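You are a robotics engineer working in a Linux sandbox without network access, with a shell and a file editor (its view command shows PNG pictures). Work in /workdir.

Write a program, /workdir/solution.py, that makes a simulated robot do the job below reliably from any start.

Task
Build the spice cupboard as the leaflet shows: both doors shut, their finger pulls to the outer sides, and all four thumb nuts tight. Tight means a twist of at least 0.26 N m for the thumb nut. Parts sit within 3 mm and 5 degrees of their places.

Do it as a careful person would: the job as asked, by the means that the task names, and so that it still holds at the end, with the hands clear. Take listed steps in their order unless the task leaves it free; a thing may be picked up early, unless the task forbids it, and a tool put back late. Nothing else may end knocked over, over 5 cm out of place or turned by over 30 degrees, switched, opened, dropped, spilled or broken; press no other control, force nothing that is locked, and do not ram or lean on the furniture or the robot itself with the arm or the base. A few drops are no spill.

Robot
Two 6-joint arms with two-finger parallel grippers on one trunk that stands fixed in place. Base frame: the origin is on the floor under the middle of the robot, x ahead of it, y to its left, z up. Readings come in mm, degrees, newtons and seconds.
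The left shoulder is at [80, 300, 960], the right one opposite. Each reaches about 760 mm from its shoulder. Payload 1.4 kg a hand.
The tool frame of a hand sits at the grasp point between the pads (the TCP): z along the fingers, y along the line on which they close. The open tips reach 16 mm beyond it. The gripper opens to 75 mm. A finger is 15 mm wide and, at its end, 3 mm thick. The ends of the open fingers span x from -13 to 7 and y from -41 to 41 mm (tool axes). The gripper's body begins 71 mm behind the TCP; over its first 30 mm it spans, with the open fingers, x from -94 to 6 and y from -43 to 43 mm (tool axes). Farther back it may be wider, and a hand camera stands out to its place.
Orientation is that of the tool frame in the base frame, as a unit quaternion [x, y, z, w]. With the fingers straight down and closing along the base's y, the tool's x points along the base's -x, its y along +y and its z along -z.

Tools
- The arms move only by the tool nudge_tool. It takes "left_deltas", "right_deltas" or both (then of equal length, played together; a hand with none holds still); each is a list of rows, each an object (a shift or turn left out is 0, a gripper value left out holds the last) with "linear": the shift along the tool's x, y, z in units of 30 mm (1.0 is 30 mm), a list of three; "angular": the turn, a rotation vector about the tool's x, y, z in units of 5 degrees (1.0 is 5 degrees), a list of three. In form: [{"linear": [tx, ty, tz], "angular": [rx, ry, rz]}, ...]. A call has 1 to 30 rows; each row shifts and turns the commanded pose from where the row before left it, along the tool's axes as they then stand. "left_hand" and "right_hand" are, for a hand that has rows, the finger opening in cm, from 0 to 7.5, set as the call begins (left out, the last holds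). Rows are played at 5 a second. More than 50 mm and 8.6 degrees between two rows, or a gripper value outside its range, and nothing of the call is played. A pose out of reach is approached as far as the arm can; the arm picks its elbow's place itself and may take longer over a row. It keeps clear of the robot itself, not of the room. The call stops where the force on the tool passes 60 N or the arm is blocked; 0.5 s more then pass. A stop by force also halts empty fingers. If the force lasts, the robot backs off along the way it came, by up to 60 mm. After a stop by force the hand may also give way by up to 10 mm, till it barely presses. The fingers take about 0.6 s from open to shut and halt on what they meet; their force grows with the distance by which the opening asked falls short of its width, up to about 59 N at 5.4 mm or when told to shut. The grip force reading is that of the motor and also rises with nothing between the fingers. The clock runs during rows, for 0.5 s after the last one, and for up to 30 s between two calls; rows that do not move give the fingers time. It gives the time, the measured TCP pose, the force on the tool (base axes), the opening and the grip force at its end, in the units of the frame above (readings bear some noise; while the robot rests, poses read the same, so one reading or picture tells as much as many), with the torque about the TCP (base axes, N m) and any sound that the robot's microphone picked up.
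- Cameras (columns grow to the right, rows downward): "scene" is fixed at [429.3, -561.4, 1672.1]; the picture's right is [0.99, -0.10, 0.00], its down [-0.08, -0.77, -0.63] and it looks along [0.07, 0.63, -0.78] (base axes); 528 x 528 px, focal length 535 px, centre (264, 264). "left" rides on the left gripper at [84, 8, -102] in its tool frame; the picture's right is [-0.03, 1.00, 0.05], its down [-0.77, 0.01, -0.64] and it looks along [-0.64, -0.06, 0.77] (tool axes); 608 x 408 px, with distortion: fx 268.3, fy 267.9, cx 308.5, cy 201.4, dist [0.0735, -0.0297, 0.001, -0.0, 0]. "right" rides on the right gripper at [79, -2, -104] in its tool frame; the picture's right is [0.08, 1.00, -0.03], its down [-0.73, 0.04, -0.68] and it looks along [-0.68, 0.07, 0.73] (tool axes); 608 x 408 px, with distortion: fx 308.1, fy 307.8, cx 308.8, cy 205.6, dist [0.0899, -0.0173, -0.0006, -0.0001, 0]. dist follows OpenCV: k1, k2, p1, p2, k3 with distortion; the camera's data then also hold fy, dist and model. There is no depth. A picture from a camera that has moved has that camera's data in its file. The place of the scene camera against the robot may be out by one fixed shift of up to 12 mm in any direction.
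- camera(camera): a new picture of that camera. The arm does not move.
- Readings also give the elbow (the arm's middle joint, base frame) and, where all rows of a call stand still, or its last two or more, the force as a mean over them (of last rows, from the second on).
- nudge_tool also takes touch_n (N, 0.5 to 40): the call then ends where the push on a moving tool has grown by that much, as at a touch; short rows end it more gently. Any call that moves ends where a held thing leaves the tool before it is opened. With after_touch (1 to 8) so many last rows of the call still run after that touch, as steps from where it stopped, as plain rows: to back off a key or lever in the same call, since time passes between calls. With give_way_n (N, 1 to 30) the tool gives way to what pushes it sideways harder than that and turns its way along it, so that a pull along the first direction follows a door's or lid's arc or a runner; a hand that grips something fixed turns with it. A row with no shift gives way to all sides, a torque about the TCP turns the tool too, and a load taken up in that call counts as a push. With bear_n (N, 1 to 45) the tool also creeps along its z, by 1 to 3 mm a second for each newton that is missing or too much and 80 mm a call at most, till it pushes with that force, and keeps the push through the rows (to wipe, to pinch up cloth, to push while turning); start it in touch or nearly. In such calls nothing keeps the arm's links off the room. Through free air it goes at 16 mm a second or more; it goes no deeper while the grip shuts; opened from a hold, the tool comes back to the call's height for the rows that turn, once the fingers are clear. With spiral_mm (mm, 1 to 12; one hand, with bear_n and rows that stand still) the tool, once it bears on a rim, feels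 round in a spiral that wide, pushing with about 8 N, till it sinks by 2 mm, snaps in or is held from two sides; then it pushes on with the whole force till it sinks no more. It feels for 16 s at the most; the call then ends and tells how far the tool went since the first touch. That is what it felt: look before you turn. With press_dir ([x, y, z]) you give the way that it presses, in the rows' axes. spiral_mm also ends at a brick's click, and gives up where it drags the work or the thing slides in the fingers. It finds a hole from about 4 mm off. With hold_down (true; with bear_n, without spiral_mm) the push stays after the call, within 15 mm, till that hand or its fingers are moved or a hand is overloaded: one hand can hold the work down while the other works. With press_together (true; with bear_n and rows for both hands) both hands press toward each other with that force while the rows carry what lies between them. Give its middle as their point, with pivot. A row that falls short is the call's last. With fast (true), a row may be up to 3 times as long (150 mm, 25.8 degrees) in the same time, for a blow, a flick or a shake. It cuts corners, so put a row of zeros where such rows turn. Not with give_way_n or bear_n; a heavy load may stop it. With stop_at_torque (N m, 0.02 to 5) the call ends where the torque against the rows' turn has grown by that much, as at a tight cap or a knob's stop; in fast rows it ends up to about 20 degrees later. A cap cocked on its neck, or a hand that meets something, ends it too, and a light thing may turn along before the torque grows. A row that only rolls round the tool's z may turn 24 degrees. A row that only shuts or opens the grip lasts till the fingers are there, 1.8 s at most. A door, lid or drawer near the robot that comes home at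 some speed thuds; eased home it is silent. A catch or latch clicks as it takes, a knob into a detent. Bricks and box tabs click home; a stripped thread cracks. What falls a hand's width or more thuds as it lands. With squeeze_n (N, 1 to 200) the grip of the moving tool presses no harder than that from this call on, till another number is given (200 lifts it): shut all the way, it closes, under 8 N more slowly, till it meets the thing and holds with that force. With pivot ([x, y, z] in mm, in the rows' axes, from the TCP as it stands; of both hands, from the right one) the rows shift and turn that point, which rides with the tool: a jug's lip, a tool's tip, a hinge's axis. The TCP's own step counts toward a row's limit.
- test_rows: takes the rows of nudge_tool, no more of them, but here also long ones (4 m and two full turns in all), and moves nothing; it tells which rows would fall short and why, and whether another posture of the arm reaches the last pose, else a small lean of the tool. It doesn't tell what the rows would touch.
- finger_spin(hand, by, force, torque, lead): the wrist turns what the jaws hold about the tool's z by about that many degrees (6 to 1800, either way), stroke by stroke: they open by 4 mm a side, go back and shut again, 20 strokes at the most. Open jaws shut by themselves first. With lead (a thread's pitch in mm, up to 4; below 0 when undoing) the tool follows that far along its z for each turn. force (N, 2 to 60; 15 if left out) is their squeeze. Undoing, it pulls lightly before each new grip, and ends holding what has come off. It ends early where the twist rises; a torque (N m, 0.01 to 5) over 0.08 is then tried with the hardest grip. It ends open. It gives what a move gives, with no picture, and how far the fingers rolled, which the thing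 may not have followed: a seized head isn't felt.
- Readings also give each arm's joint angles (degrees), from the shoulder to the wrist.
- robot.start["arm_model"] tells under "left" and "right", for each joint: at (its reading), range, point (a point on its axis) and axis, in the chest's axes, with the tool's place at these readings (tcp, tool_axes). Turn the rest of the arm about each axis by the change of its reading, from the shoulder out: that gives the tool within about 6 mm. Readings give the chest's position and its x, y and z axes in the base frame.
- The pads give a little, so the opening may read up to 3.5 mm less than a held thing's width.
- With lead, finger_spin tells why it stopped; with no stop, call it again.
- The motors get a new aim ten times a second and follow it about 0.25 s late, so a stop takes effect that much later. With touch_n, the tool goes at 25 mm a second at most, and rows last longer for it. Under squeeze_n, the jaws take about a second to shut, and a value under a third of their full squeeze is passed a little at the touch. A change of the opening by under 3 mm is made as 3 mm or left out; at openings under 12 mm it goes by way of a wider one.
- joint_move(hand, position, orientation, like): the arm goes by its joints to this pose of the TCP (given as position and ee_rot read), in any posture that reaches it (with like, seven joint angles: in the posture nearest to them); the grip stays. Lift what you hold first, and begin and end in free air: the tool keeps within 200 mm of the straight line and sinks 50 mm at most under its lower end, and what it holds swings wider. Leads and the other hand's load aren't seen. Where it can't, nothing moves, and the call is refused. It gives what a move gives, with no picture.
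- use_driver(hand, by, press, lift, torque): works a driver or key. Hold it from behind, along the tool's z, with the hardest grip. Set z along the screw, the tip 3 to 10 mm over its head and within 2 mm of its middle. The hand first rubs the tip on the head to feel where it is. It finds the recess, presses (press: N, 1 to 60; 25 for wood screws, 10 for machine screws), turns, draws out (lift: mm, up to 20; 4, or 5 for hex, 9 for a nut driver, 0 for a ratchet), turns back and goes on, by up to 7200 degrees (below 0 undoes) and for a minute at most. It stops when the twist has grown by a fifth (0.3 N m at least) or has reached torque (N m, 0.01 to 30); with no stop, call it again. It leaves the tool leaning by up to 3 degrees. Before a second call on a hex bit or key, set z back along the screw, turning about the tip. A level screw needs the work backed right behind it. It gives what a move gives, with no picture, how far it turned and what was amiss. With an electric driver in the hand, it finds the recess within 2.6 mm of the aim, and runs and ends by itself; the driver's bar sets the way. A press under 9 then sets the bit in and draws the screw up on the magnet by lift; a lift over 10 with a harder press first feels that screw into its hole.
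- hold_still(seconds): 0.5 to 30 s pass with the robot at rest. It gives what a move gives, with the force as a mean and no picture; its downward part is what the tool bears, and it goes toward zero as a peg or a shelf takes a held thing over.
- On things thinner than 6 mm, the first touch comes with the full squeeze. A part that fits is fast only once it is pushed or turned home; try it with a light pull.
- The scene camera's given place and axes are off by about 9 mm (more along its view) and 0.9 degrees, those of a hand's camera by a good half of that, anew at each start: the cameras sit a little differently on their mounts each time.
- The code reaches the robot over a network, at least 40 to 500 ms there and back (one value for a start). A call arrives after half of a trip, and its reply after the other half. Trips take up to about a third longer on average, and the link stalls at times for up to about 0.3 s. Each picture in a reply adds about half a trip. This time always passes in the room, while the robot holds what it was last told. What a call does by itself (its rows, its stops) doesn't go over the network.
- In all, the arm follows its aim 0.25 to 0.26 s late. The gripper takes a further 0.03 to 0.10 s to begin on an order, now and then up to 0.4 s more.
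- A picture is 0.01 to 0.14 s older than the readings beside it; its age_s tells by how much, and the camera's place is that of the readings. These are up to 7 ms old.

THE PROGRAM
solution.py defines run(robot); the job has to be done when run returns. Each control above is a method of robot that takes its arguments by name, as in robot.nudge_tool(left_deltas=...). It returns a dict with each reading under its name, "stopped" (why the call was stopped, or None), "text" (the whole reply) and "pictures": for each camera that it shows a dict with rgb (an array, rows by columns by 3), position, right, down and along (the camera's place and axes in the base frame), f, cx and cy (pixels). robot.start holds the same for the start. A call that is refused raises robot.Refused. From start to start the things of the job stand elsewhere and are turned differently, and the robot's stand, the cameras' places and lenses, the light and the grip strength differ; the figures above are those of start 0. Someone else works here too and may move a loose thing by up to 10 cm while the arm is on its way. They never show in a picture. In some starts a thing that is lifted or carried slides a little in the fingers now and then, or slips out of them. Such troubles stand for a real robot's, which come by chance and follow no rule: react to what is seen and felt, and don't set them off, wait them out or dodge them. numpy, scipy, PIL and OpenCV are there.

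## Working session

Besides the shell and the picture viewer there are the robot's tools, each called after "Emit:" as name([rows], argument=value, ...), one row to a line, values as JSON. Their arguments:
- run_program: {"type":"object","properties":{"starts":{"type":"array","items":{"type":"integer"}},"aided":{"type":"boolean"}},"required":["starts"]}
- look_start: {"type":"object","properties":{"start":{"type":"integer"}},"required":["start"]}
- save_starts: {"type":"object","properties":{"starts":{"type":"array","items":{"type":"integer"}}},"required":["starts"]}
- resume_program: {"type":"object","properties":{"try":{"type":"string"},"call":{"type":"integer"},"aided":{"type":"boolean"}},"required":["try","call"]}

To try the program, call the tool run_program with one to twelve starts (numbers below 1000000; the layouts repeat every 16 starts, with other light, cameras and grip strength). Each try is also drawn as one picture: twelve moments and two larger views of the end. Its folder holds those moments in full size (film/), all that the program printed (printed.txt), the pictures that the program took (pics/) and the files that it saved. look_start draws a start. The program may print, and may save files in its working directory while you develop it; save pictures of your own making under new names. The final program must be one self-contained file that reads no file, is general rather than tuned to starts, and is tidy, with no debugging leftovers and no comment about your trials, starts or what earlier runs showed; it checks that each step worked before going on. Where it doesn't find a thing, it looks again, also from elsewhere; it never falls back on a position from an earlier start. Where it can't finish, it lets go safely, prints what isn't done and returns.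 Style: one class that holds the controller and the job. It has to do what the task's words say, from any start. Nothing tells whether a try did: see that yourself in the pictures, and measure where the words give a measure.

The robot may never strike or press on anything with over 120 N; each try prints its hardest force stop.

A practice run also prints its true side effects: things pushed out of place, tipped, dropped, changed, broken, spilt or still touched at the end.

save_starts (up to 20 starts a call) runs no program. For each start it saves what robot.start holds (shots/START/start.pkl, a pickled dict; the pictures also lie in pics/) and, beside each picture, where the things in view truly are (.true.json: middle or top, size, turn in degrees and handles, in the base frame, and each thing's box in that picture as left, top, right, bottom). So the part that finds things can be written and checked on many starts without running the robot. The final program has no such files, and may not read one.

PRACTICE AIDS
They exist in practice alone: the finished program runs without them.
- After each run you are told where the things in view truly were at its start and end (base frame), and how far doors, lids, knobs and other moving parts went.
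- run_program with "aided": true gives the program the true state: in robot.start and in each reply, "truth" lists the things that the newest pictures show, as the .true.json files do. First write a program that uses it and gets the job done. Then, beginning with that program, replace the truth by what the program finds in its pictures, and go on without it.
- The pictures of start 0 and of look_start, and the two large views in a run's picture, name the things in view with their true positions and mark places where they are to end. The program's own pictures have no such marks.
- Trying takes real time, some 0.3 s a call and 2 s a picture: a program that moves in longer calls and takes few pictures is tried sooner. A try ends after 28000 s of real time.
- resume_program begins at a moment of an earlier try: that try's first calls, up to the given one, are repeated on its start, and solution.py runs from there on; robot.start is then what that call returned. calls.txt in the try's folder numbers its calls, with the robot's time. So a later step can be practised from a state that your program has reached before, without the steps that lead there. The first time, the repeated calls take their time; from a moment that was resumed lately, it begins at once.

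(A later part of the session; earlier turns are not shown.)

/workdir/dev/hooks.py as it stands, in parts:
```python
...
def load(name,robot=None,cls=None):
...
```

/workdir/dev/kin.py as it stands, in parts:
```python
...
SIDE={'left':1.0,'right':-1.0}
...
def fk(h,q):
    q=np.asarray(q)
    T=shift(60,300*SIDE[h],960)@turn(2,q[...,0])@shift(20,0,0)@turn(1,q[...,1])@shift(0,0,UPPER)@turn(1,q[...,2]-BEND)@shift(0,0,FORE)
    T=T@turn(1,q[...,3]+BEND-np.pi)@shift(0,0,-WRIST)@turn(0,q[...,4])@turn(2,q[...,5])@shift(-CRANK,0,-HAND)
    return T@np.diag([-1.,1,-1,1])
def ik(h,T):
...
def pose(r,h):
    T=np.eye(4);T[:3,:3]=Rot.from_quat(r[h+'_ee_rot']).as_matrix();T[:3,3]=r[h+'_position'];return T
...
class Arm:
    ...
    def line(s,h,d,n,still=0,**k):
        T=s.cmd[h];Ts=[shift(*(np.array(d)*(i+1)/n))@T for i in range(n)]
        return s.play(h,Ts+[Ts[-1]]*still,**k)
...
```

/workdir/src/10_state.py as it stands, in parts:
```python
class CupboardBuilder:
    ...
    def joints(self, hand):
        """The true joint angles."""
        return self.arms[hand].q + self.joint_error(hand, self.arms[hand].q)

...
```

```bash
cd /workdir && cat dev/hooks.py dev/off.py dev/ed.py dev/sol_job.py dev/kin.py; echo ------; cat solution.py
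```

```text
"""dev harness: logging, checkpoints, snapshots"""
import sys;sys.path.insert(0,'/workdir/dev')
from off import *
import traceback,zlib
class Link:
    def __init__(s,robot,n=0):s.r,s.n,s.start,s.Refused=robot,n,robot.start,robot.Refused;s.truth=None
    def __getattr__(s,name):
        def call(**k):
            s.n+=1;r=getattr(s.r,name)(**k)
            if r.get('truth'):s.truth=r['truth']
            if name!='camera':
                ex=[l for l in r['text'].split('\n') if l and not l.startswith(('left_','right_','time_s','chest','left joints','right joints','truth'))]
                if ex or r['stopped']:print('  !',s.n,r['stopped'],ex)
            return r
        return call
class Dev(CupboardBuilder):
    def say(s,*a):print('[%d %.0fs cpu%.0f]'%(s.robot.n,s.reply['time_s'],time.process_time()),*a)
    def accept(s,fit):
        g=super().accept(fit);s.__dict__.setdefault('fits',[]).append('%.2f/%d%s'%(fit.quality,fit.extent,'' if g else 'X'));return g
    def look(s,camera,focus=None):
        s.fits=[];g=super().look(camera,focus);s.say('look',camera,focus.kind if focus else '',*s.fits)
        s.dump(f's{s.robot.n:04d}.pkl',1);return g
    def note(s,k,a,b,T):s.say('locate',k,'%.2f/%.2f'%(a,b),T[:3,3].round())
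    def report(s,hand,part,place):
        s.say('REPORT',part.kind,six_of(inverse(s.where(s.base)@s.sized(place))@s.where(part))/[1,1,1,DEG,DEG,DEG],'F',s.reply[hand+'_ft_force'],'open',s.arms[hand].opening)
    def settle(s,hand,goal,what=None,points=((0,0,10),),within=.6,tries=5):
        s.trace=[];s.aim=(goal,what or hand,points);m=super().settle(hand,goal,what,points,within,tries);s.say('settle',*s.trace,'-> %.2f'%m);s.aim=None;return m
    def glide(s,*a,**k):
        if getattr(s,'aim',None):g,w,p=s.aim;s.trace.append((carry(s.where(w),p)-carry(g,p)).mean(0).round(1))
        return super().glide(*a,**k)
    def watch(s,hand,part,points):
        def sd():T=s.offset_terms(part,points);return np.sqrt(np.diag(T@s.P@T.T))[:3]
        def at():return carry(inverse(s.where(s.base))@s.where(part),points)
        a,p=sd(),at();g=super().watch(hand,part,points);s.say('watch',a,sd(),'moved',*(at()-p)[:2]);return g
    def dump(s,name,nv):
        def slim(v):return Record(**{**vars(v),'rgb':cv2.imencode('.png',v.rgb.astype(np.uint8))[1],'distance':None,'colours':None})
        d={k:v for k,v in vars(s).items() if k!='robot'}
        d['views']=[slim(v) for v in s.views[-nv:]];d['lenses']={k:slim(v) for k,v in s.lenses.items()} if nv>1 else {}
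        d['reply']={k:v for k,v in s.reply.items() if k!='pictures'};d['n']=s.robot.n;d['truth']=s.robot.truth
        class P(pickle.Pickler):
            def persistent_id(_,o):return IDS.get(id(o))
        import io;b=io.BytesIO();P(b).dump(d);open(name,'wb').write(zlib.compress(b.getvalue(),1))
    def checkpoint(s,tag,nv=2):s.dump(f'c{s.robot.n:04d}.pkl',nv);s.say('CHECKPOINT',tag)
    def truth(s,name):
        return [(t['centre'],t['yaw'],t['tilt']) for t in s.robot.truth or [] if KIND.get(t['name'],t['name'])==name]
IDS={id(v):k for k,v in SHAPES.items()}
def load(name,robot=None,cls=None):
    import io
    class U(pickle.Unpickler):
        def persistent_load(_,k):return SHAPES[k]
    d=U(io.BytesIO(zlib.decompress(open(name,'rb').read()))).load()
    c=object.__new__(cls or Dev);vars(c).update(d);c.robot=Link(robot or Record(start=None,Refused=KeyError),d['n']);c.robot.truth=vars(c).pop('truth')
    def fat(v):
        G=v.given;w=c.prepare(v.camera,dict(rgb=cv2.imdecode(v.rgb,1),f=v.focal[0],fy=v.focal[1],cx=v.centre[0]+.5,cy=v.centre[1]+.5,dist=v.lens,position=G[:3,3],right=G[:3,0],down=G[:3,1],along=G[:3,2]));w.arms=v.arms;return w
    c.views=[fat(v) for v in c.views];c.lenses={k:fat(v) for k,v in c.lenses.items()}
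    return c
def harness(robot,job,resume=None):
    out=sys.stdout;sys.stdout=open('log.txt','w',buffering=1)
    c=load('/workdir/runs/'+resume,robot) if resume else Dev(Link(robot))
    try:job(c)
    except Exception:traceback.print_exc(file=sys.stdout);c.checkpoint('crash')
    c.say('END');sys.stdout=out
import os;os.environ.setdefault('OPENBLAS_NUM_THREADS','1')
import glob,pickle,time,sys,types
import numpy as np,cv2
cv2.setNumThreads(1)
np.set_printoptions(precision=2,suppress=True,linewidth=200)
_s=''.join(open(f).read() for f in sorted(glob.glob('/workdir/src/*.py')))
if not os.path.exists('/workdir/dev/built.py') or open('/workdir/dev/built.py').read()!=_s:
    open(f'/workdir/dev/built{os.getpid()}','w').write(_s);os.replace(f'/workdir/dev/built{os.getpid()}','/workdir/dev/built.py')
sys.path.insert(0,'/workdir/dev');sys.dont_write_bytecode=True
import built
from built import *
KIND={'short plank':'short plank','long plank':'long plank','double track':'track','notched shelf':'shelf','cabinet top':'top','sliding door':'door','corner post':'post','hanging rail':'rail','thumb nut':'nut'}
def draw(c,view,bodies=None,z=2,crop=None,gamma=1):
    im=cv2.resize(255*(view.rgb/255)**gamma,None,fx=z,fy=z,interpolation=cv2.INTER_CUBIC).clip(0,255).astype(np.uint8)
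    sh=c.visible(view,bodies or c.bodies) if bodies!=[] else None
    if sh:
        e=c.outline(view,sh);off=c.measure(view,e,.8)[0]
        for p,s,o in zip(e.pixels,e.span,off):
            a,b=[tuple(int(v) for v in ((p+k*s*.45+.5)*z-.5)*16) for k in(-1,1)]
            cv2.line(im,a,b,(0,255,0) if abs(o)<.8 else (255,0,0),1,cv2.LINE_AA,4)
    if view.camera!='scene':im=np.ascontiguousarray(im[::-1,::-1])
    if crop:x,y,w=crop;im=im[int(max(0,y-w//2)*z):int((y+w//2)*z),int(max(0,x-w//2)*z):int((x+w//2)*z)]
    return im
def save(ims,name='/workdir/v/a.png',nc=2):
    h=max(i.shape[0] for i in ims);w=max(i.shape[1] for i in ims);nc=min(nc,len(ims))
    W=np.zeros((h*((len(ims)+nc-1)//nc),w*nc,3),np.uint8)
    for k,i in enumerate(ims):W[k//nc*h:k//nc*h+i.shape[0],k%nc*w:k%nc*w+i.shape[1]]=i
    cv2.imwrite(name,W[...,::-1])
def survey(n):
    run=glob.glob(f'/workdir/runs/00[89]_start{48+n}')[0]
    return pickle.load(open(run+'/start.pkl','rb')),[pickle.load(open(f,'rb')) for f in sorted(glob.glob(f'{run}/p0*.pkl'))]
import glob
def sub(a,b,count=1):
    hits=[(p,open(p).read()) for p in sorted(glob.glob('/workdir/src/*.py'))]
    n=sum(s.count(a) for p,s in hits)
    assert n==count,(n,a)
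    for p,s in hits:
        if a in s:open(p,'w').write(s.replace(a,b))
def put(name,text):
    """replace a method (text may be empty)"""
    import re
    for p in sorted(glob.glob('/workdir/src/*.py')):
        s=open(p).read();m=re.search(r'(    @\w+\n)?    def %s\(.*?(?=\n    def |\n    @|\n    # ---|\n\ndef |\Z)'%name,s,re.S)
        if m:
            open(p,'w').write(s[:m.start()]+(text.strip('\n')+'\n'+s[m.end():] if text else s[m.end()+1:]));return
    raise KeyError(name)
import sys;sys.path.insert(0,'/workdir/dev')
from hooks import *
def job(c):
    c.survey();c.checkpoint('survey',24)
    for kind,place in STEPS[:5]:
        p=c.plan([b for b in c.bodies if b.kind==kind and not b.placed],place)
        c.say('PLAN',kind,p.hand,p.cost,p.k,p.slant,p.lean,p.end);c.job=(p,place)
        c.pick(p);c.fit(p,place);c.checkpoint('done')
def run(robot):harness(robot,job)
import numpy as np, pickle, time
from scipy.spatial.transform import Rotation as Rot
np.set_printoptions(precision=2,suppress=True,linewidth=200)
SIDE={'left':1.0,'right':-1.0}
UPPER,FORE,BEND,WRIST,HAND,CRANK=264.0,252.24,np.radians(13.76),74.0,166.3,44.0
LO=np.radians([-148,-88,16,-88,-88,-118]);HI=np.radians([148,118,175,88,88,118])
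def turn(axis,a):
    a=np.asarray(a,float);T=np.zeros(a.shape+(4,4));T[...]=np.eye(4)
    i,j=(axis+1)%3,(axis+2)%3
    T[...,i,i]=T[...,j,j]=np.cos(a);T[...,j,i]=np.sin(a);T[...,i,j]=-np.sin(a);return T
def shift(x,y,z):
    T=np.eye(4);T[:3,3]=x,y,z;return T
def inv(T): return np.linalg.inv(T)
def fk(h,q):
    q=np.asarray(q)
    T=shift(60,300*SIDE[h],960)@turn(2,q[...,0])@shift(20,0,0)@turn(1,q[...,1])@shift(0,0,UPPER)@turn(1,q[...,2]-BEND)@shift(0,0,FORE)
    T=T@turn(1,q[...,3]+BEND-np.pi)@shift(0,0,-WRIST)@turn(0,q[...,4])@turn(2,q[...,5])@shift(-CRANK,0,-HAND)
    return T@np.diag([-1.,1,-1,1])
def ik(h,T):
    z,x=T[...,:3,2],T[...,:3,0]
    W=T[...,:3,3]-HAND*z-CRANK*x-[60,300*SIDE[h],960]
    f=np.arctan2(W[...,1],W[...,0]);c,s=np.cos(f),np.sin(f)
    b=np.arcsin(np.clip(-s*z[...,0]+c*z[...,1],-1,1))
    p=np.arctan2(c*z[...,0]+s*z[...,1],-z[...,2])
    r=np.hypot(W[...,0],W[...,1])-20-WRIST*np.sin(p);u=W[...,2]+WRIST*np.cos(p)
    k=(r*r+u*u-UPPER**2-FORE**2)/(2*UPPER*FORE)
    e=np.arccos(np.clip(k,-1,1))
    a2=np.arctan2(r,u)-np.arctan2(FORE*np.sin(e),UPPER+FORE*np.cos(e))
    M=np.swapaxes(turn(2,f)@turn(1,-p)@turn(0,b),-1,-2)[...,:3,:3]@(-x)[...,None]
    return np.stack([f,a2,e+BEND,np.pi-p-a2-e-BEND,b,np.arctan2(M[...,1,0],M[...,0,0])],-1)
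def okq(q): return np.all((q>LO)&(q<HI),-1)
def joints(r,h):
    j=np.array(r[h+'_joint angles']);s=SIDE[h]
    return np.radians([-s*j[0],j[1],j[3],j[4],s*(j[5]-90),s*j[6]])
def pose(r,h):
    T=np.eye(4);T[:3,:3]=Rot.from_quat(r[h+'_ee_rot']).as_matrix();T[:3,3]=r[h+'_position'];return T
def diff(A,B):
    return np.r_[B[:3,3]-A[:3,3],np.degrees(Rot.from_matrix(B[:3,:3]@A[:3,:3].T).as_rotvec())]
def tool(x,y,z,yaw=0,tilt=0,roll=0):
    return shift(x,y,z)@turn(2,np.radians(yaw))@turn(1,-np.radians(tilt))@turn(2,np.radians(roll))@np.diag([-1.,1,-1,1])
class Arm:
    def __init__(s,robot):
        s.robot=robot;s.r=robot.start;s.cmd={h:pose(s.r,h) for h in SIDE};s.log=[];s.n=0
    def rows(s,h,Ts):
        out=[];A=s.cmd[h]
        for T in Ts:
            D=inv(A)@T;A=T
            out.append({'linear':(D[:3,3]/30).tolist(),'angular':(np.degrees(Rot.from_matrix(D[:3,:3]).as_rotvec())/5).tolist()})
        return out
    def play(s,h,Ts,grip=None,**k):
        for i in range(0,len(Ts),30):
            a={h+'_deltas':s.rows(h,Ts[i:i+30])}
            if grip is not None:a[h+'_hand']=grip/10
            s.r=s.robot.nudge_tool(**a,**k);s.cmd[h]=Ts[i:i+30][-1]
            s.say()
        return s.r
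    def say(s):
        ex=[l for l in s.r['text'].split('\n') if not l.startswith(('left_','right_','time_s','chest','left joints','right joints'))]
        if ex or s.r['stopped']:print('  !',s.r['stopped'],ex)
    def go(s,h,T,still=1,**k):
        q0,q1=ik(h,s.cmd[h]),ik(h,T)
        if not okq(q1): print('unreachable',np.degrees(q1)); return
        n=1
        while True:
            Ts=fk(h,np.linspace(q0,q1,n+1))
            d=np.array([diff(a,b) for a,b in zip(Ts,Ts[1:])])
            if np.linalg.norm(d[:,:3],axis=1).max()<40 and np.linalg.norm(d[:,3:],axis=1).max()<8:break
            n+=1
        return s.play(h,list(Ts[1:])+[Ts[-1]]*still,**k)
    def line(s,h,d,n,still=0,**k):
        T=s.cmd[h];Ts=[shift(*(np.array(d)*(i+1)/n))@T for i in range(n)]
        return s.play(h,Ts+[Ts[-1]]*still,**k)
    def pic(s,c,tag=''):
        a=s.robot.camera(camera=c)
        s.n+=1
        pickle.dump(dict(cam=c,tag=tag,pic=a['pictures'][c],truth=a.get('truth'),r={k:v for k,v in s.r.items() if k!='pictures'},cmd=dict(s.cmd)),open(f'p{s.n:03d}.pkl','wb'))
        return a['pictures'][c]
    def show(s,h,tag=''):
        print(tag,'t',s.r['time_s'],'d',diff(s.cmd[h],pose(s.r,h)),'dq',np.degrees(joints(s.r,h)-ik(h,s.cmd[h])),'F',s.r[h+'_ft_force'],s.r[h+'_ft_torque'],s.r[h+'_opening'])
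------
import sys;sys.path.insert(0,'/workdir/dev')
from kin import *
def run(robot):
    sys.stdout=open('log.txt','w',buffering=1)
    a=Arm(robot);rng=np.random.default_rng(1);L=[]
    T={'left':tool(540,170,1030,-15,40),'right':tool(430,-200,1010,15,5,-80)}
    for h in T:a.go(h,T[h])
    q0={h:ik(h,T[h]) for h in T}
    def play(ds,tag):
        k={}
        for h in T:
            Ts=[fk(h,q0[h]+np.radians(d)) for d in ds];k[h+'_deltas']=a.rows(h,Ts);a.cmd[h]=Ts[-1]
        r=robot.nudge_tool(**k);L.append((tag,np.array(ds),{k:v for k,v in r.items() if k not in('pictures','text')}))
    d=np.zeros(6);play([d],'rest')
    for i in range(70):
        d=np.clip(d+rng.normal(0,.25,6),-1.5,1.5);play([d],'rand')
        if i%5==0:play([d]*3,'rest')
    for s in(1,-1):
        for i in range(25):d=d+s*.05;play([d],'stair')
    for amp,n in[(.6,6),(.6,12),(1,8),(.4,12),(.5,24)]:
      for i in range(8):
        d=rng.normal(0,.3,6);play([d+amp*(1-k/n)*(-1)**k*np.array([1,1,-1,1,1,1]) for k in range(n+1)],f'dith{amp}_{n}')
    for i in range(16):
        d=rng.normal(0,.3,6);play([d-x*np.array([1,1,-1,1,1,1]) for x in([1,1,.6,.3,.1,0] if i<8 else [1,1,0])],'ramp%d'%(i//8))
    pickle.dump((q0,L),open('steps.pkl','wb'))
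```

```bash
cd /workdir && cat > t25.py <<'EOF'
import sys;sys.path.insert(0,'/workdir/dev')
from kin import *
import cv2
def plot(series,w=1500,h=150):
    ims=[]
    for S in series:
        im=np.full((h,w,3),255,np.uint8);lo=min(np.min(s) for s in S);hi=max(np.max(s) for s in S)
        for g in np.arange(-3,3,.25):
            y=int(h-5-(g-lo)/(hi-lo)*(h-10));cv2.line(im,(0,y),(w,y),(225,225,225),1)
        for s,c in zip(S,[(0,0,255),(255,0,0),(0,150,0)]):
            p=np.c_[np.linspace(5,w-5,len(s)),h-5-(s-lo)/(hi-lo)*(h-10)].astype(np.int32);cv2.polylines(im,[p],False,c,1,cv2.LINE_AA)
            for q in p:cv2.circle(im,tuple(map(int,q)),2,c,-1)
        im[-1]=0;ims.append(im)
    cv2.imwrite('/workdir/v/a.png',np.vstack(ims))
def data(st,h):
    q0,L=pickle.load(open(f'runs/013_start{st}/steps.pkl','rb'))
    return [l[0] for l in L],np.array([l[1][-1] for l in L]),np.array([np.degrees(ik(h,pose(l[2],h))-q0[h]) for l in L]),L
if __name__=='__main__':
  for st in (62,48):
    for h in SIDE:
        tag,c,m,L=data(st,h);tag=np.array(tag)
        q0=pickle.load(open(f'runs/013_start{st}/steps.pkl','rb'))[0][h]
        pe=np.array([pose(l[2],h)[:3,3]-fk(h,q0+np.radians(l[1][-1]))[:3,3] for l in L])
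        print(st,h)
        for t in dict.fromkeys(tag):
            e=(m-c)[tag==t];print('  %-12s'%t,e.mean(0),e.std(0),'pos',pe[tag==t].mean(0),pe[tag==t].std(0))
  tag,c,m,L=data(62,'left');n=135
  plot([(c[:n,j],m[:n,j]-(m-c)[:n,j].mean()) for j in range(6)])
EOF
python t25.py
```

```text
62 left
  rest         [-0.04  0.06  0.22 -0.09  0.04  0.05] [0.12 0.24 0.28 0.28 0.18 0.15] pos [-0.25 -0.18 -1.72] [0.72 1.13 2.43]
  rand         [ 0.03  0.03  0.22 -0.12 -0.01  0.02] [0.13 0.24 0.25 0.25 0.19 0.16] pos [-0.06  0.26 -1.39] [0.63 1.17 2.13]
  stair        [-0.04 -0.12  0.3  -0.22  0.02  0.02] [0.15 0.3  0.2  0.22 0.14 0.12] pos [-0.28 -0.18 -0.47] [0.45 1.35 2.3 ]
  dith0.6_6    [ 0.02  0.04  0.15 -0.    0.06 -0.02] [0.06 0.12 0.21 0.19 0.12 0.1 ] pos [-0.29  0.43 -1.27] [0.26 0.36 1.06]
  dith0.6_12   [ 0.03 -0.11  0.3  -0.09  0.06  0.01] [0.05 0.07 0.15 0.08 0.1  0.1 ] pos [-0.56  0.57 -0.85] [0.34 0.32 0.93]
  dith1_8      [ 0.09 -0.24  0.65 -0.35  0.01 -0.02] [0.11 0.12 0.2  0.22 0.13 0.05] pos [-0.7   1.03 -1.45] [0.43 0.72 1.02]
  dith0.4_12   [ 0.06 -0.26  0.74 -0.36  0.08 -0.11] [0.04 0.07 0.08 0.08 0.09 0.09] pos [-0.94  1.09 -1.85] [0.28 0.2  0.7 ]
  dith0.5_24   [-0.08 -0.23  0.6  -0.27  0.09  0.06] [0.09 0.1  0.2  0.18 0.04 0.1 ] pos [-1.16 -0.13 -1.42] [0.33 0.77 0.55]
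  ramp0        [-0.42 -0.34  0.63 -0.43 -0.09 -0.01] [0.08 0.1  0.18 0.12 0.15 0.11] pos [-1.73 -3.54 -0.32] [0.39 0.77 0.67]
  ramp1        [-0.55 -0.42  0.85 -0.58 -0.    0.04] [0.06 0.14 0.28 0.18 0.08 0.07] pos [-2.17 -4.38 -0.74] [0.47 0.48 0.79]
62 right
  rest         [ 0.07  0.08 -0.01 -0.06 -0.16 -0.07] [0.13 0.21 0.14 0.12 0.18 0.16] pos [ 0.36  0.09 -0.61] [0.45 0.88 1.05]
  rand         [ 0.14  0.08  0.   -0.11 -0.12 -0.08] [0.14 0.2  0.2  0.18 0.2  0.15] pos [ 0.41  0.63 -0.61] [0.58 0.87 1.09]
  stair        [ 0.12  0.01  0.13 -0.22 -0.1  -0.13] [0.12 0.27 0.19 0.18 0.19 0.13] pos [ 0.41  0.63 -0.7 ] [0.58 1.06 1.41]
  dith0.6_6    [ 0.19  0.17 -0.06 -0.03 -0.15 -0.13] [0.13 0.1  0.12 0.15 0.1  0.11] pos [ 0.3   0.91 -0.92] [0.32 0.77 0.98]
  dith0.6_12   [ 0.1   0.16 -0.03 -0.13 -0.17 -0.09] [0.03 0.07 0.16 0.14 0.06 0.05] pos [ 0.72  0.3  -0.96] [0.2  0.28 0.57]
  dith1_8      [ 0.04  0.14 -0.04 -0.02 -0.14 -0.03] [0.04 0.16 0.28 0.21 0.09 0.09] pos [ 0.36 -0.11 -0.79] [0.34 0.15 0.43]
  dith0.4_12   [ 0.12  0.    0.05 -0.11 -0.1   0.02] [0.06 0.15 0.19 0.17 0.12 0.08] pos [ 0.11  0.49 -0.33] [0.25 0.16 0.47]
  dith0.5_24   [ 0.07 -0.03 -0.07 -0.1  -0.08  0.09] [0.06 0.08 0.14 0.12 0.08 0.12] pos [0.46 0.3  0.47] [0.23 0.3  0.72]
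  ramp0        [-0.16 -0.28 -0.1  -0.01 -0.23  0.05] [0.08 0.11 0.27 0.23 0.13 0.11] pos [ 0.48 -1.71  2.08] [0.21 0.34 0.59]
  ramp1        [-0.27 -0.31 -0.19  0.14 -0.24  0.06] [0.1  0.19 0.29 0.23 0.13 0.04] pos [ 0.29 -2.49  2.56] [0.39 0.36 0.75]
48 left
  rest         [ 0.06 -0.04  0.24 -0.1  -0.08  0.03] [0.19 0.3  0.29 0.25 0.2  0.18] pos [-0.3   0.32 -1.03] [0.6  1.49 1.92]
  rand         [ 0.06 -0.02  0.19 -0.11 -0.04  0.01] [0.14 0.25 0.27 0.26 0.21 0.15] pos [-0.06  0.44 -0.82] [0.71 1.02 1.86]
  stair        [-0.03 -0.04  0.16 -0.12  0.03  0.05] [0.15 0.31 0.28 0.26 0.11 0.11] pos [-0.12 -0.24 -0.45] [0.55 1.22 2.36]
  dith0.6_6    [ 0.09 -0.1   0.23 -0.14 -0.03 -0.04] [0.12 0.15 0.37 0.31 0.11 0.07] pos [-0.11  0.8  -0.37] [0.4  0.93 1.12]
  dith0.6_12   [ 0.1  -0.13  0.25 -0.12 -0.19  0.08] [0.05 0.13 0.23 0.17 0.07 0.08] pos [-0.4   0.34 -0.27] [0.24 0.3  0.82]
  dith1_8      [ 0.15 -0.31  0.64 -0.3  -0.23 -0.03] [0.13 0.14 0.25 0.2  0.17 0.12] pos [-0.99  0.93 -0.95] [0.49 0.79 0.81]
  dith0.4_12   [ 0.08 -0.36  0.81 -0.45 -0.13  0.03] [0.06 0.15 0.25 0.19 0.06 0.09] pos [-1.08  0.61 -1.27] [0.4  0.38 0.59]
  dith0.5_24   [-0.02 -0.31  0.62 -0.36 -0.19  0.09] [0.09 0.06 0.18 0.18 0.08 0.08] pos [-1.06 -0.53 -0.68] [0.21 0.84 0.67]
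  ramp0        [-0.35 -0.51  0.8  -0.55 -0.13  0.04] [0.11 0.14 0.23 0.23 0.18 0.08] pos [-1.88 -3.03  0.21] [0.37 0.83 0.73]
  ramp1        [-0.46 -0.71  0.92 -0.62 -0.1  -0.02] [0.08 0.17 0.32 0.32 0.11 0.12] pos [-2.4  -3.7   1.28] [0.41 0.48 1.19]
48 right
  rest         [ 0.03  0.03  0.05 -0.09 -0.04 -0.03] [0.12 0.17 0.17 0.24 0.12 0.2 ] pos [ 0.23  0.14 -0.47] [0.63 0.85 1.  ]
  rand         [ 0.06  0.04  0.04 -0.1   0.   -0.03] [0.16 0.18 0.17 0.2  0.19 0.18] pos [ 0.25  0.46 -0.38] [0.61 1.06 1.05]
  stair        [ 0.05  0.05  0.06 -0.17 -0.03 -0.07] [0.15 0.27 0.2  0.19 0.16 0.12] pos [ 0.5   0.36 -0.61] [0.42 1.26 1.42]
  dith0.6_6    [ 0.06  0.08 -0.03 -0.07 -0.09 -0.14] [0.06 0.1  0.21 0.2  0.09 0.06] pos [ 0.49  0.26 -0.4 ] [0.46 0.45 0.5 ]
  dith0.6_12   [ 0.07  0.23 -0.25  0.1  -0.1  -0.11] [0.09 0.13 0.2  0.15 0.08 0.07] pos [ 0.62  0.28 -0.42] [0.29 0.64 0.44]
  dith1_8      [-0.    0.2  -0.16  0.07 -0.05 -0.07] [0.09 0.19 0.24 0.16 0.12 0.11] pos [ 0.46 -0.1  -0.58] [0.55 0.59 0.63]
  dith0.4_12   [ 0.07  0.06 -0.11 -0.07 -0.1   0.05] [0.03 0.06 0.13 0.15 0.06 0.11] pos [0.6  0.21 0.06] [0.28 0.28 0.49]
  dith0.5_24   [ 0.08  0.13 -0.31  0.13 -0.11  0.04] [0.07 0.09 0.2  0.19 0.07 0.09] pos [0.49 0.3  0.44] [0.39 0.4  0.92]
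  ramp0        [-0.29 -0.43  0.06 -0.13 -0.11  0.09] [0.09 0.13 0.19 0.19 0.11 0.16] pos [ 0.42 -2.22  2.41] [0.37 0.56 0.26]
  ramp1        [-0.28 -0.33 -0.16  0.05 -0.09  0.12] [0.11 0.22 0.25 0.2  0.11 0.13] pos [ 0.5  -2.11  2.7 ] [0.51 0.55 0.55]
```

View /workdir/v/a.png

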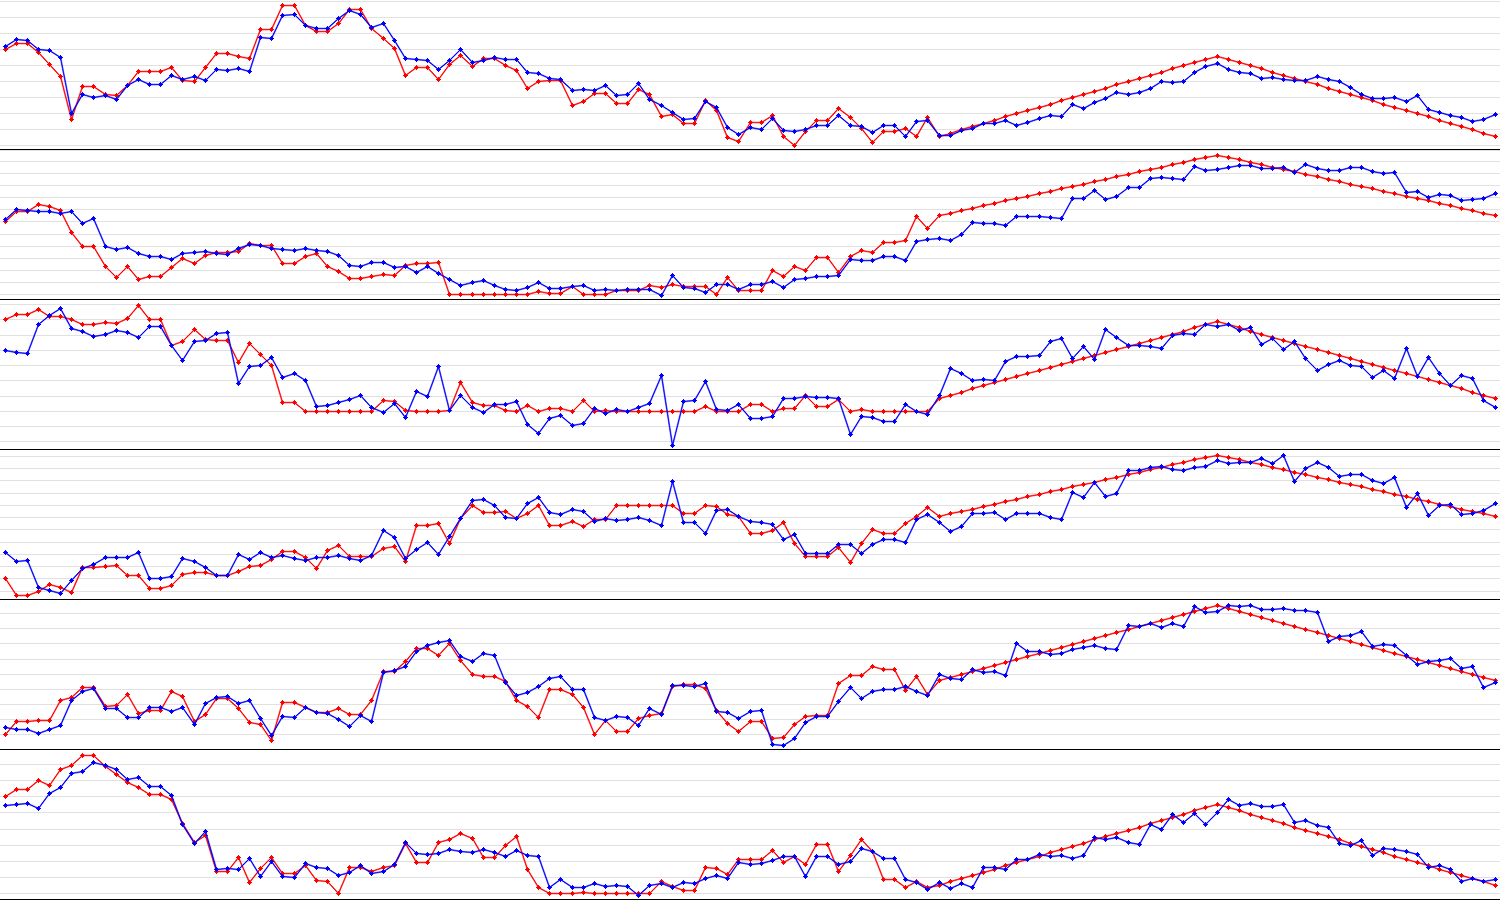

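```bash
cd /workdir && cat > t26.py <<'EOF'
from t25 import *
st,h=int(sys.argv[1]),sys.argv[2]
tag,c,m,L=data(st,h);q0=pickle.load(open(f'runs/013_start{st}/steps.pkl','rb'))[0][h]
mj=np.array([np.degrees(joints(l[2],h)-q0) for l in L])
pc=np.array([fk(h,q0+np.radians(d))[:3,3] for d in c]);pm=np.array([l[2][h+'_position'] for l in L]);pj=np.array([fk(h,joints(l[2],h))[:3,3] for l in L])
print('pos vs joints',(pm-pj).mean(0),(pm-pj).std(0));print((m-mj).mean(0),(m-mj).std(0))
for l in L[20:26]:print(l[0],l[2][h+'_position'],l[2][h+'_ee_rot'],l[2][h+'_joint angles'])
o=pc.mean(0)
plot([(c[:,j],mj[:,j]) for j in range(6)]+[((pc-o)[:,k]/4,(pm-o)[:,k]/4) for k in range(3)],h=130,w=1800)
EOF
python t26.py 62 left
```

```text
pos vs joints [ 0.01 -0.02 -0.  ] [0.19 0.28 0.35]
[ 0.    0.01 -0.01  0.   -0.01 -0.  ] [0.04 0.06 0.1  0.09 0.07 0.05]
rest [539.3, 170.0, 1035.7] [0.132, 0.928, -0.038, 0.346] [15.5, 23.4, 0.0, 70.3, 45.6, 90.8, -0.9]
rand [540.2, 169.7, 1039.1] [0.132, 0.927, -0.039, 0.348] [15.5, 23.5, 0.0, 69.6, 46.0, 90.7, -0.9]
rand [539.8, 169.4, 1036.9] [0.131, 0.928, -0.039, 0.346] [15.5, 23.5, 0.0, 69.9, 45.8, 90.6, -0.8]
rand [540.2, 173.3, 1036.7] [0.13, 0.929, -0.039, 0.345] [15.0, 23.5, 0.0, 69.9, 46.0, 90.4, -1.1]
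rand [539.9, 172.3, 1036.6] [0.129, 0.929, -0.042, 0.345] [15.0, 23.5, 0.0, 69.9, 45.9, 90.1, -0.9]
rand [541.7, 176.1, 1038.9] [0.127, 0.928, -0.038, 0.348] [14.7, 23.4, 0.0, 69.6, 45.9, 90.5, -1.0]
```

View /workdir/v/a.png

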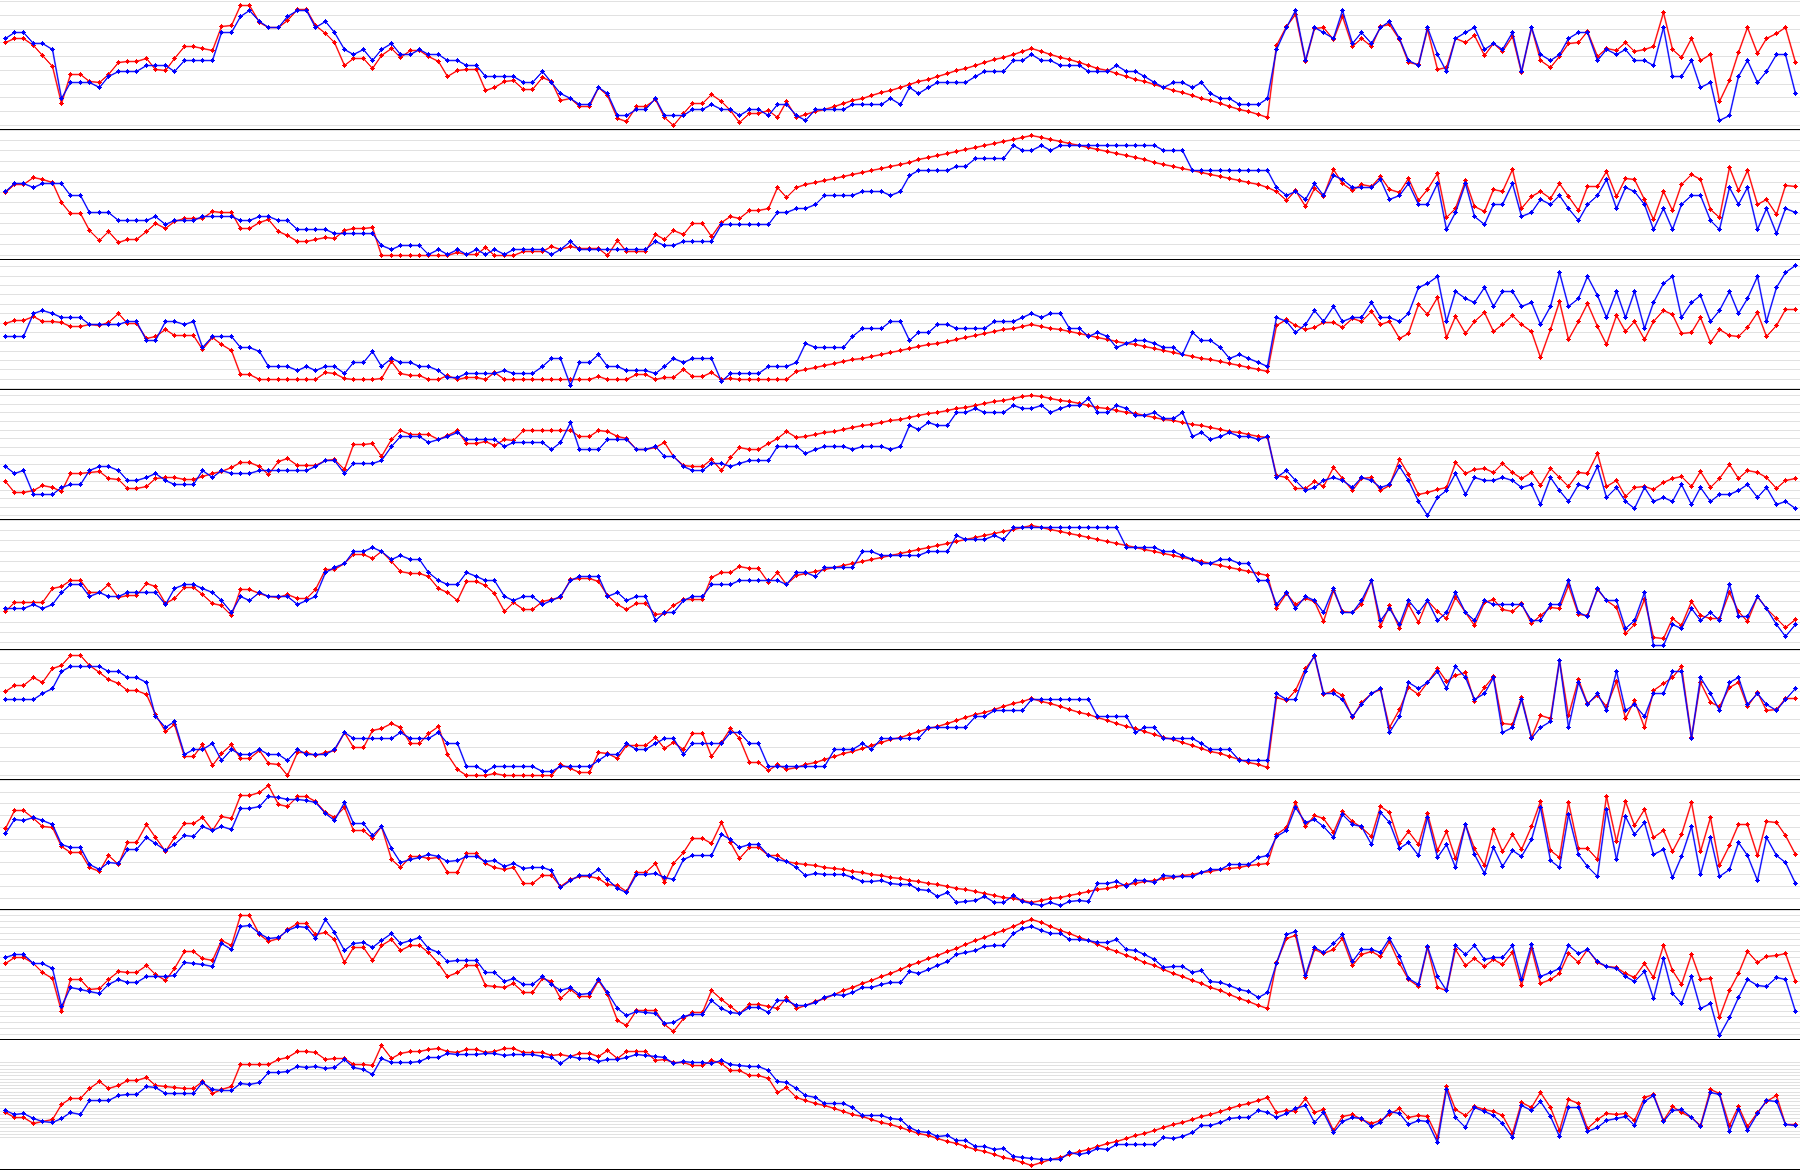

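```bash
cd /workdir && cat t24.py && cat dev/fake.py && cat sv.py lg.sh && python t24.py 0 1 2 3 4 5 6 7 8 9 10 11 12 13 14 15 2>&1 | cut -c1-260
```

```text
"""planner feasibility over all layouts, from true positions"""
import sys;sys.path.insert(0,'dev')
from hooks import *
def world(n):
    f=f'v/w{n}.pkl'
    if os.path.exists(f):return load(f)
    st,D=survey(n);c=Dev(Link(Record(start=st,Refused=KeyError)));o=pickle.load(open(f'v/cal{n}.pkl','rb'))
    c.say=lambda *a:0
    c.base=c.new_body('base',o.bodies[0].pose,[1]*6);c.base.placed=True;c.bodies=[c.base];c.x=o.x.copy()
    for i in [1,4,2,6,5,7,11,8,13,12,14,9,0]:
        d=D[i];c.read(d['r']);v=c.prepare(d['cam'],d['pic']);c.views.append(v);c.lenses[v.camera]=v
    c.look=c.park=c.look_over=lambda *a:0;c.find_base=lambda:'left';c.survey()
    for k in('look','park','look_over','find_base','say'):vars(c).pop(k)
    c.dump(f,2);return c
if __name__=='__main__':
  for n in map(int,sys.argv[1:]):
    c=world(n);out=[];t=time.time()
    for kind,place in STEPS:
        parts=[b for b in c.bodies if b.kind==kind and not b.placed]
        if not parts:out.append(kind[:2]+':?');continue
        p=c.plan(parts,place)
        if p.cost<np.inf:out.append('%s:%s%.0f'%(kind[:3],p.hand[0],p.cost)+(' s%.0f'%(p.slant/DEG) if p.slant else '')+(' L%.0f'%(p.lean/DEG) if p.lean else '')+(' d%.0f'%p.end if p.end else ''))
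        else:
            g=p.grasps;out.append(kind[:3].upper()+':X('+''.join(h[0] for h in SIDE if any(np.isfinite(c.picks(h,b,g,g.cost>=0)[0]).any() for b in parts))+'>'+''.join(h[0] for h in SIDE if np.isfinite(c.placings(h,p.part,place,g)[0]).any())+')')
        p.part.placed=True;c.attach(p.part,c.base,c.sized(place),[.1]*6)
    print(n,'%.0fs'%(time.time()-t),'|'.join(out))
"""kinematic stand-in for the robot, to catch slips in the code before a run"""
from hooks import *
class Fake:
    Refused=KeyError
    def __init__(s,st,c=None):
        s.start=st;s.t=0;s.T={};s.g={}
        for h in SIDE:
            T=shift(*st[h+'_position']);T[:3,:3]=Rotation.from_quat(st[h+'_ee_rot']).as_matrix();s.T[h]=T;s.g[h]=st[h+'_opening']
    def camera(s,camera):return {'pictures':s.start['pictures']}
    def nudge_tool(s,**k):
        r={'text':'','stopped':None}
        for h,sd in SIDE.items():
            for row in k.get(h+'_deltas',[]):s.T[h]=s.T[h]@motion(np.r_[np.array(row['linear'])*30,np.array(row['angular'])*5*DEG]);s.t+=.2
            s.g[h]=k.get(h+'_hand',s.g[h]/10)*10;q=backward(h,s.T[h])/DEG
            r.update({h+'_joint angles':[-sd*q[0],q[1],0,q[2],q[3],90+sd*q[4],sd*q[5]],h+'_position':s.T[h][:3,3].copy(),h+'_opening':s.g[h],h+'_ft_force':[0,0,0]})
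        s.t+=.5;r['time_s']=s.t;return r
"""sv.py RUN id[:x:y:w] ... : overlays of snapshots"""
import sys;sys.path.insert(0,'dev')
from hooks import *
ims=[];run=None;raw=False
for a in sys.argv[1:]:
    if a=='raw':raw=not raw;continue
    if '_' in a:run=a.replace('_','_start') if 'start' not in a else a;continue
    n,*crop=map(int,a.split(':'));c=load(glob.glob(f'runs/{run}*/s{n:04d}.pkl')[0]);v=c.views[-1]
    im=np.ascontiguousarray(draw(c,v,[] if raw else c.bodies+c.racks+(c.arms[v.camera].fingers if v.camera in SIDE else []),z=480/crop[2] if crop else 1,crop=crop,gamma=.8))
    cv2.putText(im,f'{run} {n} {v.camera}',(4,14),0,.45,(255,255,0));ims.append(im)
save(ims,nc=3 if len(ims)!=4 else 2)
for d in runs/$1_start*; do echo "$d: $(grep look $d/log.txt | head -20 | tail -17 | awk '{print $NF}' | tr '\n' ' ')"; grep locate $d/log.txt | sed 's/.*locate //; s/full //; s/ \[.*//' | tr '\n' ';'; tail -1 $d/log.txt; grep -E '^  !|Error' $d/log.txt | cut -c1-200; done
0 2s pos:l1|POS:X(lr>)|pos:l2|pos:r1|lon:l7 L-18 d126|sho:l7 L18 d126|sho:l1 d38|tr:?|she:l1|lon:l5 L-18 d56|sho:l5 L24 d56|SHO:X(>l)|doo:l-0|DOO:X(l>l)|TOP:X(r>l)|RAI:X(l>l)|nut:l1|NUT:X(lr>)|nut:l1|nut:r1
1 4s POS:X(lr>)|pos:r1|pos:r1|pos:r0|lon:l6 L-12 d137|sho:l8 L24 d137|sho:l1 d37|TRA:X(l>lr)|she:l3 s-12|lon:l4 L-12 d61|SHO:X(l>lr)|sho:l0|doo:l-0|DOO:X(l>lr)|top:r5 s-30|rai:l6 s24 L-24|nut:l1|nut:r0|nut:r1|nut:r0
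2 4s POS:X(lr>l)|POS:X(lr>l)|POS:X(lr>lr)|pos:r1|lon:l6 L-12 d127|sho:l7 L24 d127|sho:l2 d51|TRA:X(>)|she:l2 L-6|lon:l4 L-18 d57|SHO:X(l>lr)|SHO:X(>lr)|doo:l-0|DOO:X(l>lr)|top:r4 s-12 L-6|rai:l3 s-12 L-18|nut:l1|nut:r1|nut:l1|nut:r0
3 3s pos:l1|pos:l2|pos:l2|pos:r-0|lon:l5 L-6 d122|SHO:X(l>lr)|sho:l3 d73|TRA:X(>)|she:l1|lon:l3 L-6 d55|SHO:X(l>lr)|SHO:X(>lr)|doo:l-0|DOO:X(l>lr)|top:r0|rai:l5 s-18 L-18|nu:?|nu:?|nu:?|nu:?
4 3s POS:X(lr>l)|pos:r0|pos:r2|pos:r-0|lon:l7 L-24 d124|sho:r4 d74|sho:l2 d37|TRA:X(lr>)|she:r2 L-6|lon:l5 L-24 d55|SHO:X(l>lr)|SHO:X(>lr)|doo:l0|DOO:X(l>lr)|top:r1 s-6|rai:l6 s12 L-24|nu:?|nu:?|nu:?|nu:?
5 3s pos:l0|pos:l1|POS:X(lr>l)|pos:r1|lon:l0|SHO:X(l>lr)|SHO:X(l>l)|tr:?|she:l2 s-6|lon:l1|SHO:X(l>lr)|SHO:X(>l)|doo:l-0|doo:l2 L-6|top:l1|rai:l-0|nut:l1|nut:l1|nut:l1|nut:r1
6 2s POS:X(lr>)|POS:X(lr>)|pos:l1|pos:r0|lon:l8 L-24 d136|sho:l8 L24 d136|sho:l1 d37|tr:?|she:l2 L-6|lon:l7 L-24 d61|sho:l5 L24 d61|sho:l6 L24 d61|doo:l-0|DOO:X(l>lr)|top:r4 s-18 L-6|rai:l9 s-30 L-24|nut:l1|nut:r1|nut:r1|nut:r1
7 3s POS:X(lr>)|pos:r1|POS:X(r>lr)|pos:r-0|lon:l9 L-24 d130|sho:l8 L24 d130|sho:l2 d52|tr:?|SHE:X(lr>lr)|LON:X(l>lr)|sho:l6 L24 d58|SHO:X(>lr)|doo:l1 L-6|DOO:X(l>lr)|top:r0|RAI:X(>r)|nut:l2|nut:r1|nut:r1|nut:r1
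8 4s POS:X(lr>lr)|pos:r1|pos:r1|pos:r0|lon:l6 L-18 d123|sho:l4 d74|sho:l1 d25|TRA:X(l>l)|she:l1|lon:l4 L-18 d55|sho:l1|SHO:X(>lr)|doo:l-0|doo:l1|TOP:X(>lr)|rai:l8 s36 L-24|nu:?|nu:?|nu:?|nu:?
9 4s pos:l1|pos:r1|pos:l1|pos:r-0|lon:l1 d24|SHO:X(l>lr)|sho:l6 L12 d122|TRA:X(l>)|she:l0|lon:l3 L-6 d54|SHO:X(l>lr)|SHO:X(>lr)|doo:l-0|DOO:X(l>lr)|TOP:X(r>lr)|rai:l2 s-12|nut:l1|nut:r1|nut:r1|nut:r1
10 4s POS:X(lr>)|POS:X(lr>)|pos:l2|pos:r0|lon:l7 L-18 d138|sho:r4 d75|sho:l1 d25|TRA:X(>lr)|she:r1|lon:l4 L-18 d62|sho:l5 L24 d62|sho:l0|doo:l-0|DOO:X(l>lr)|TOP:X(r>lr)|RAI:X(l>lr)|nut:l1|nut:r0|nut:r1|nut:r0
11 4s POS:X(lr>)|pos:l2|pos:l1|pos:r1|lon:l5 L-12 d139|sho:l2 d50|sho:l1 d38|TRA:X(>l)|she:l0|lon:l4 L-18 d62|SHO:X(l>lr)|sho:l3 L6 d62|doo:l-1|doo:l1|top:r2 L-6|rai:l4 s24 L-12|nut:l1|nut:l1|nut:l1|nut:r1
12 5s pos:l1|pos:l1|POS:X(lr>lr)|pos:r0|lon:l1 d13|SHO:X(l>lr)|SHO:X(l>lr)|TRA:X(l>)|she:l0|lon:l1 d11|SHO:X(l>lr)|SHO:X(>lr)|doo:l-1|DOO:X(l>lr)|top:l7 s-30|rai:l-0|nut:l1|nut:r1|nut:l1|nut:r1
13 2s pos:l1|pos:r0|pos:l1|pos:r-0|lon:l2 d37|SHO:X(l>lr)|sho:l7 L24 d125|tr:?|she:r2|lon:l0|SHO:X(l>lr)|SHO:X(>lr)|doo:l-0|DOO:X(l>lr)|top:r0|rai:l1 s6|nu:?|nu:?|nu:?|nu:?
14 2s pos:l0|pos:l1|pos:l2|pos:r1|lon:l1|sho:l6 L18 d127|sho:l3 d76|tr:?|she:l0|lon:l1|SHO:X(l>lr)|SHO:X(>l)|doo:l-1|doo:l0|TOP:X(lr>l)|rai:l3 s12 L-6|nut:l1|nut:l1|nut:l1|nut:r1
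15 4s POS:X(lr>l)|POS:X(lr>l)|pos:r2|pos:r0|lon:l3 d88|SHO:X(l>lr)|SHO:X(l>lr)|tra:l4 L-12|she:l1|lon:l1 d12|SHO:X(l>lr)|SHO:X(l>lr)|doo:l-0|DOO:X(l>lr)|TOP:X(>lr)|rai:l1|nut:l1|nut:r1|nut:r1|nut:r1
```

```bash
cd /workdir && python - <<'EOF'
import cv2,numpy as np,glob
ims=[]
for n in range(16):
    f=glob.glob(f'shots/{n}/pics/*scene.png')[0];im=cv2.imread(f);cv2.putText(im,str(n),(5,25),0,1,(0,0,255),2);ims.append(cv2.resize(im,(480,480)))
cv2.imwrite('v/a.png',np.vstack([np.hstack(ims[i*4:i*4+4]) for i in range(4)]))
EOF
```

```text
(no output)
```

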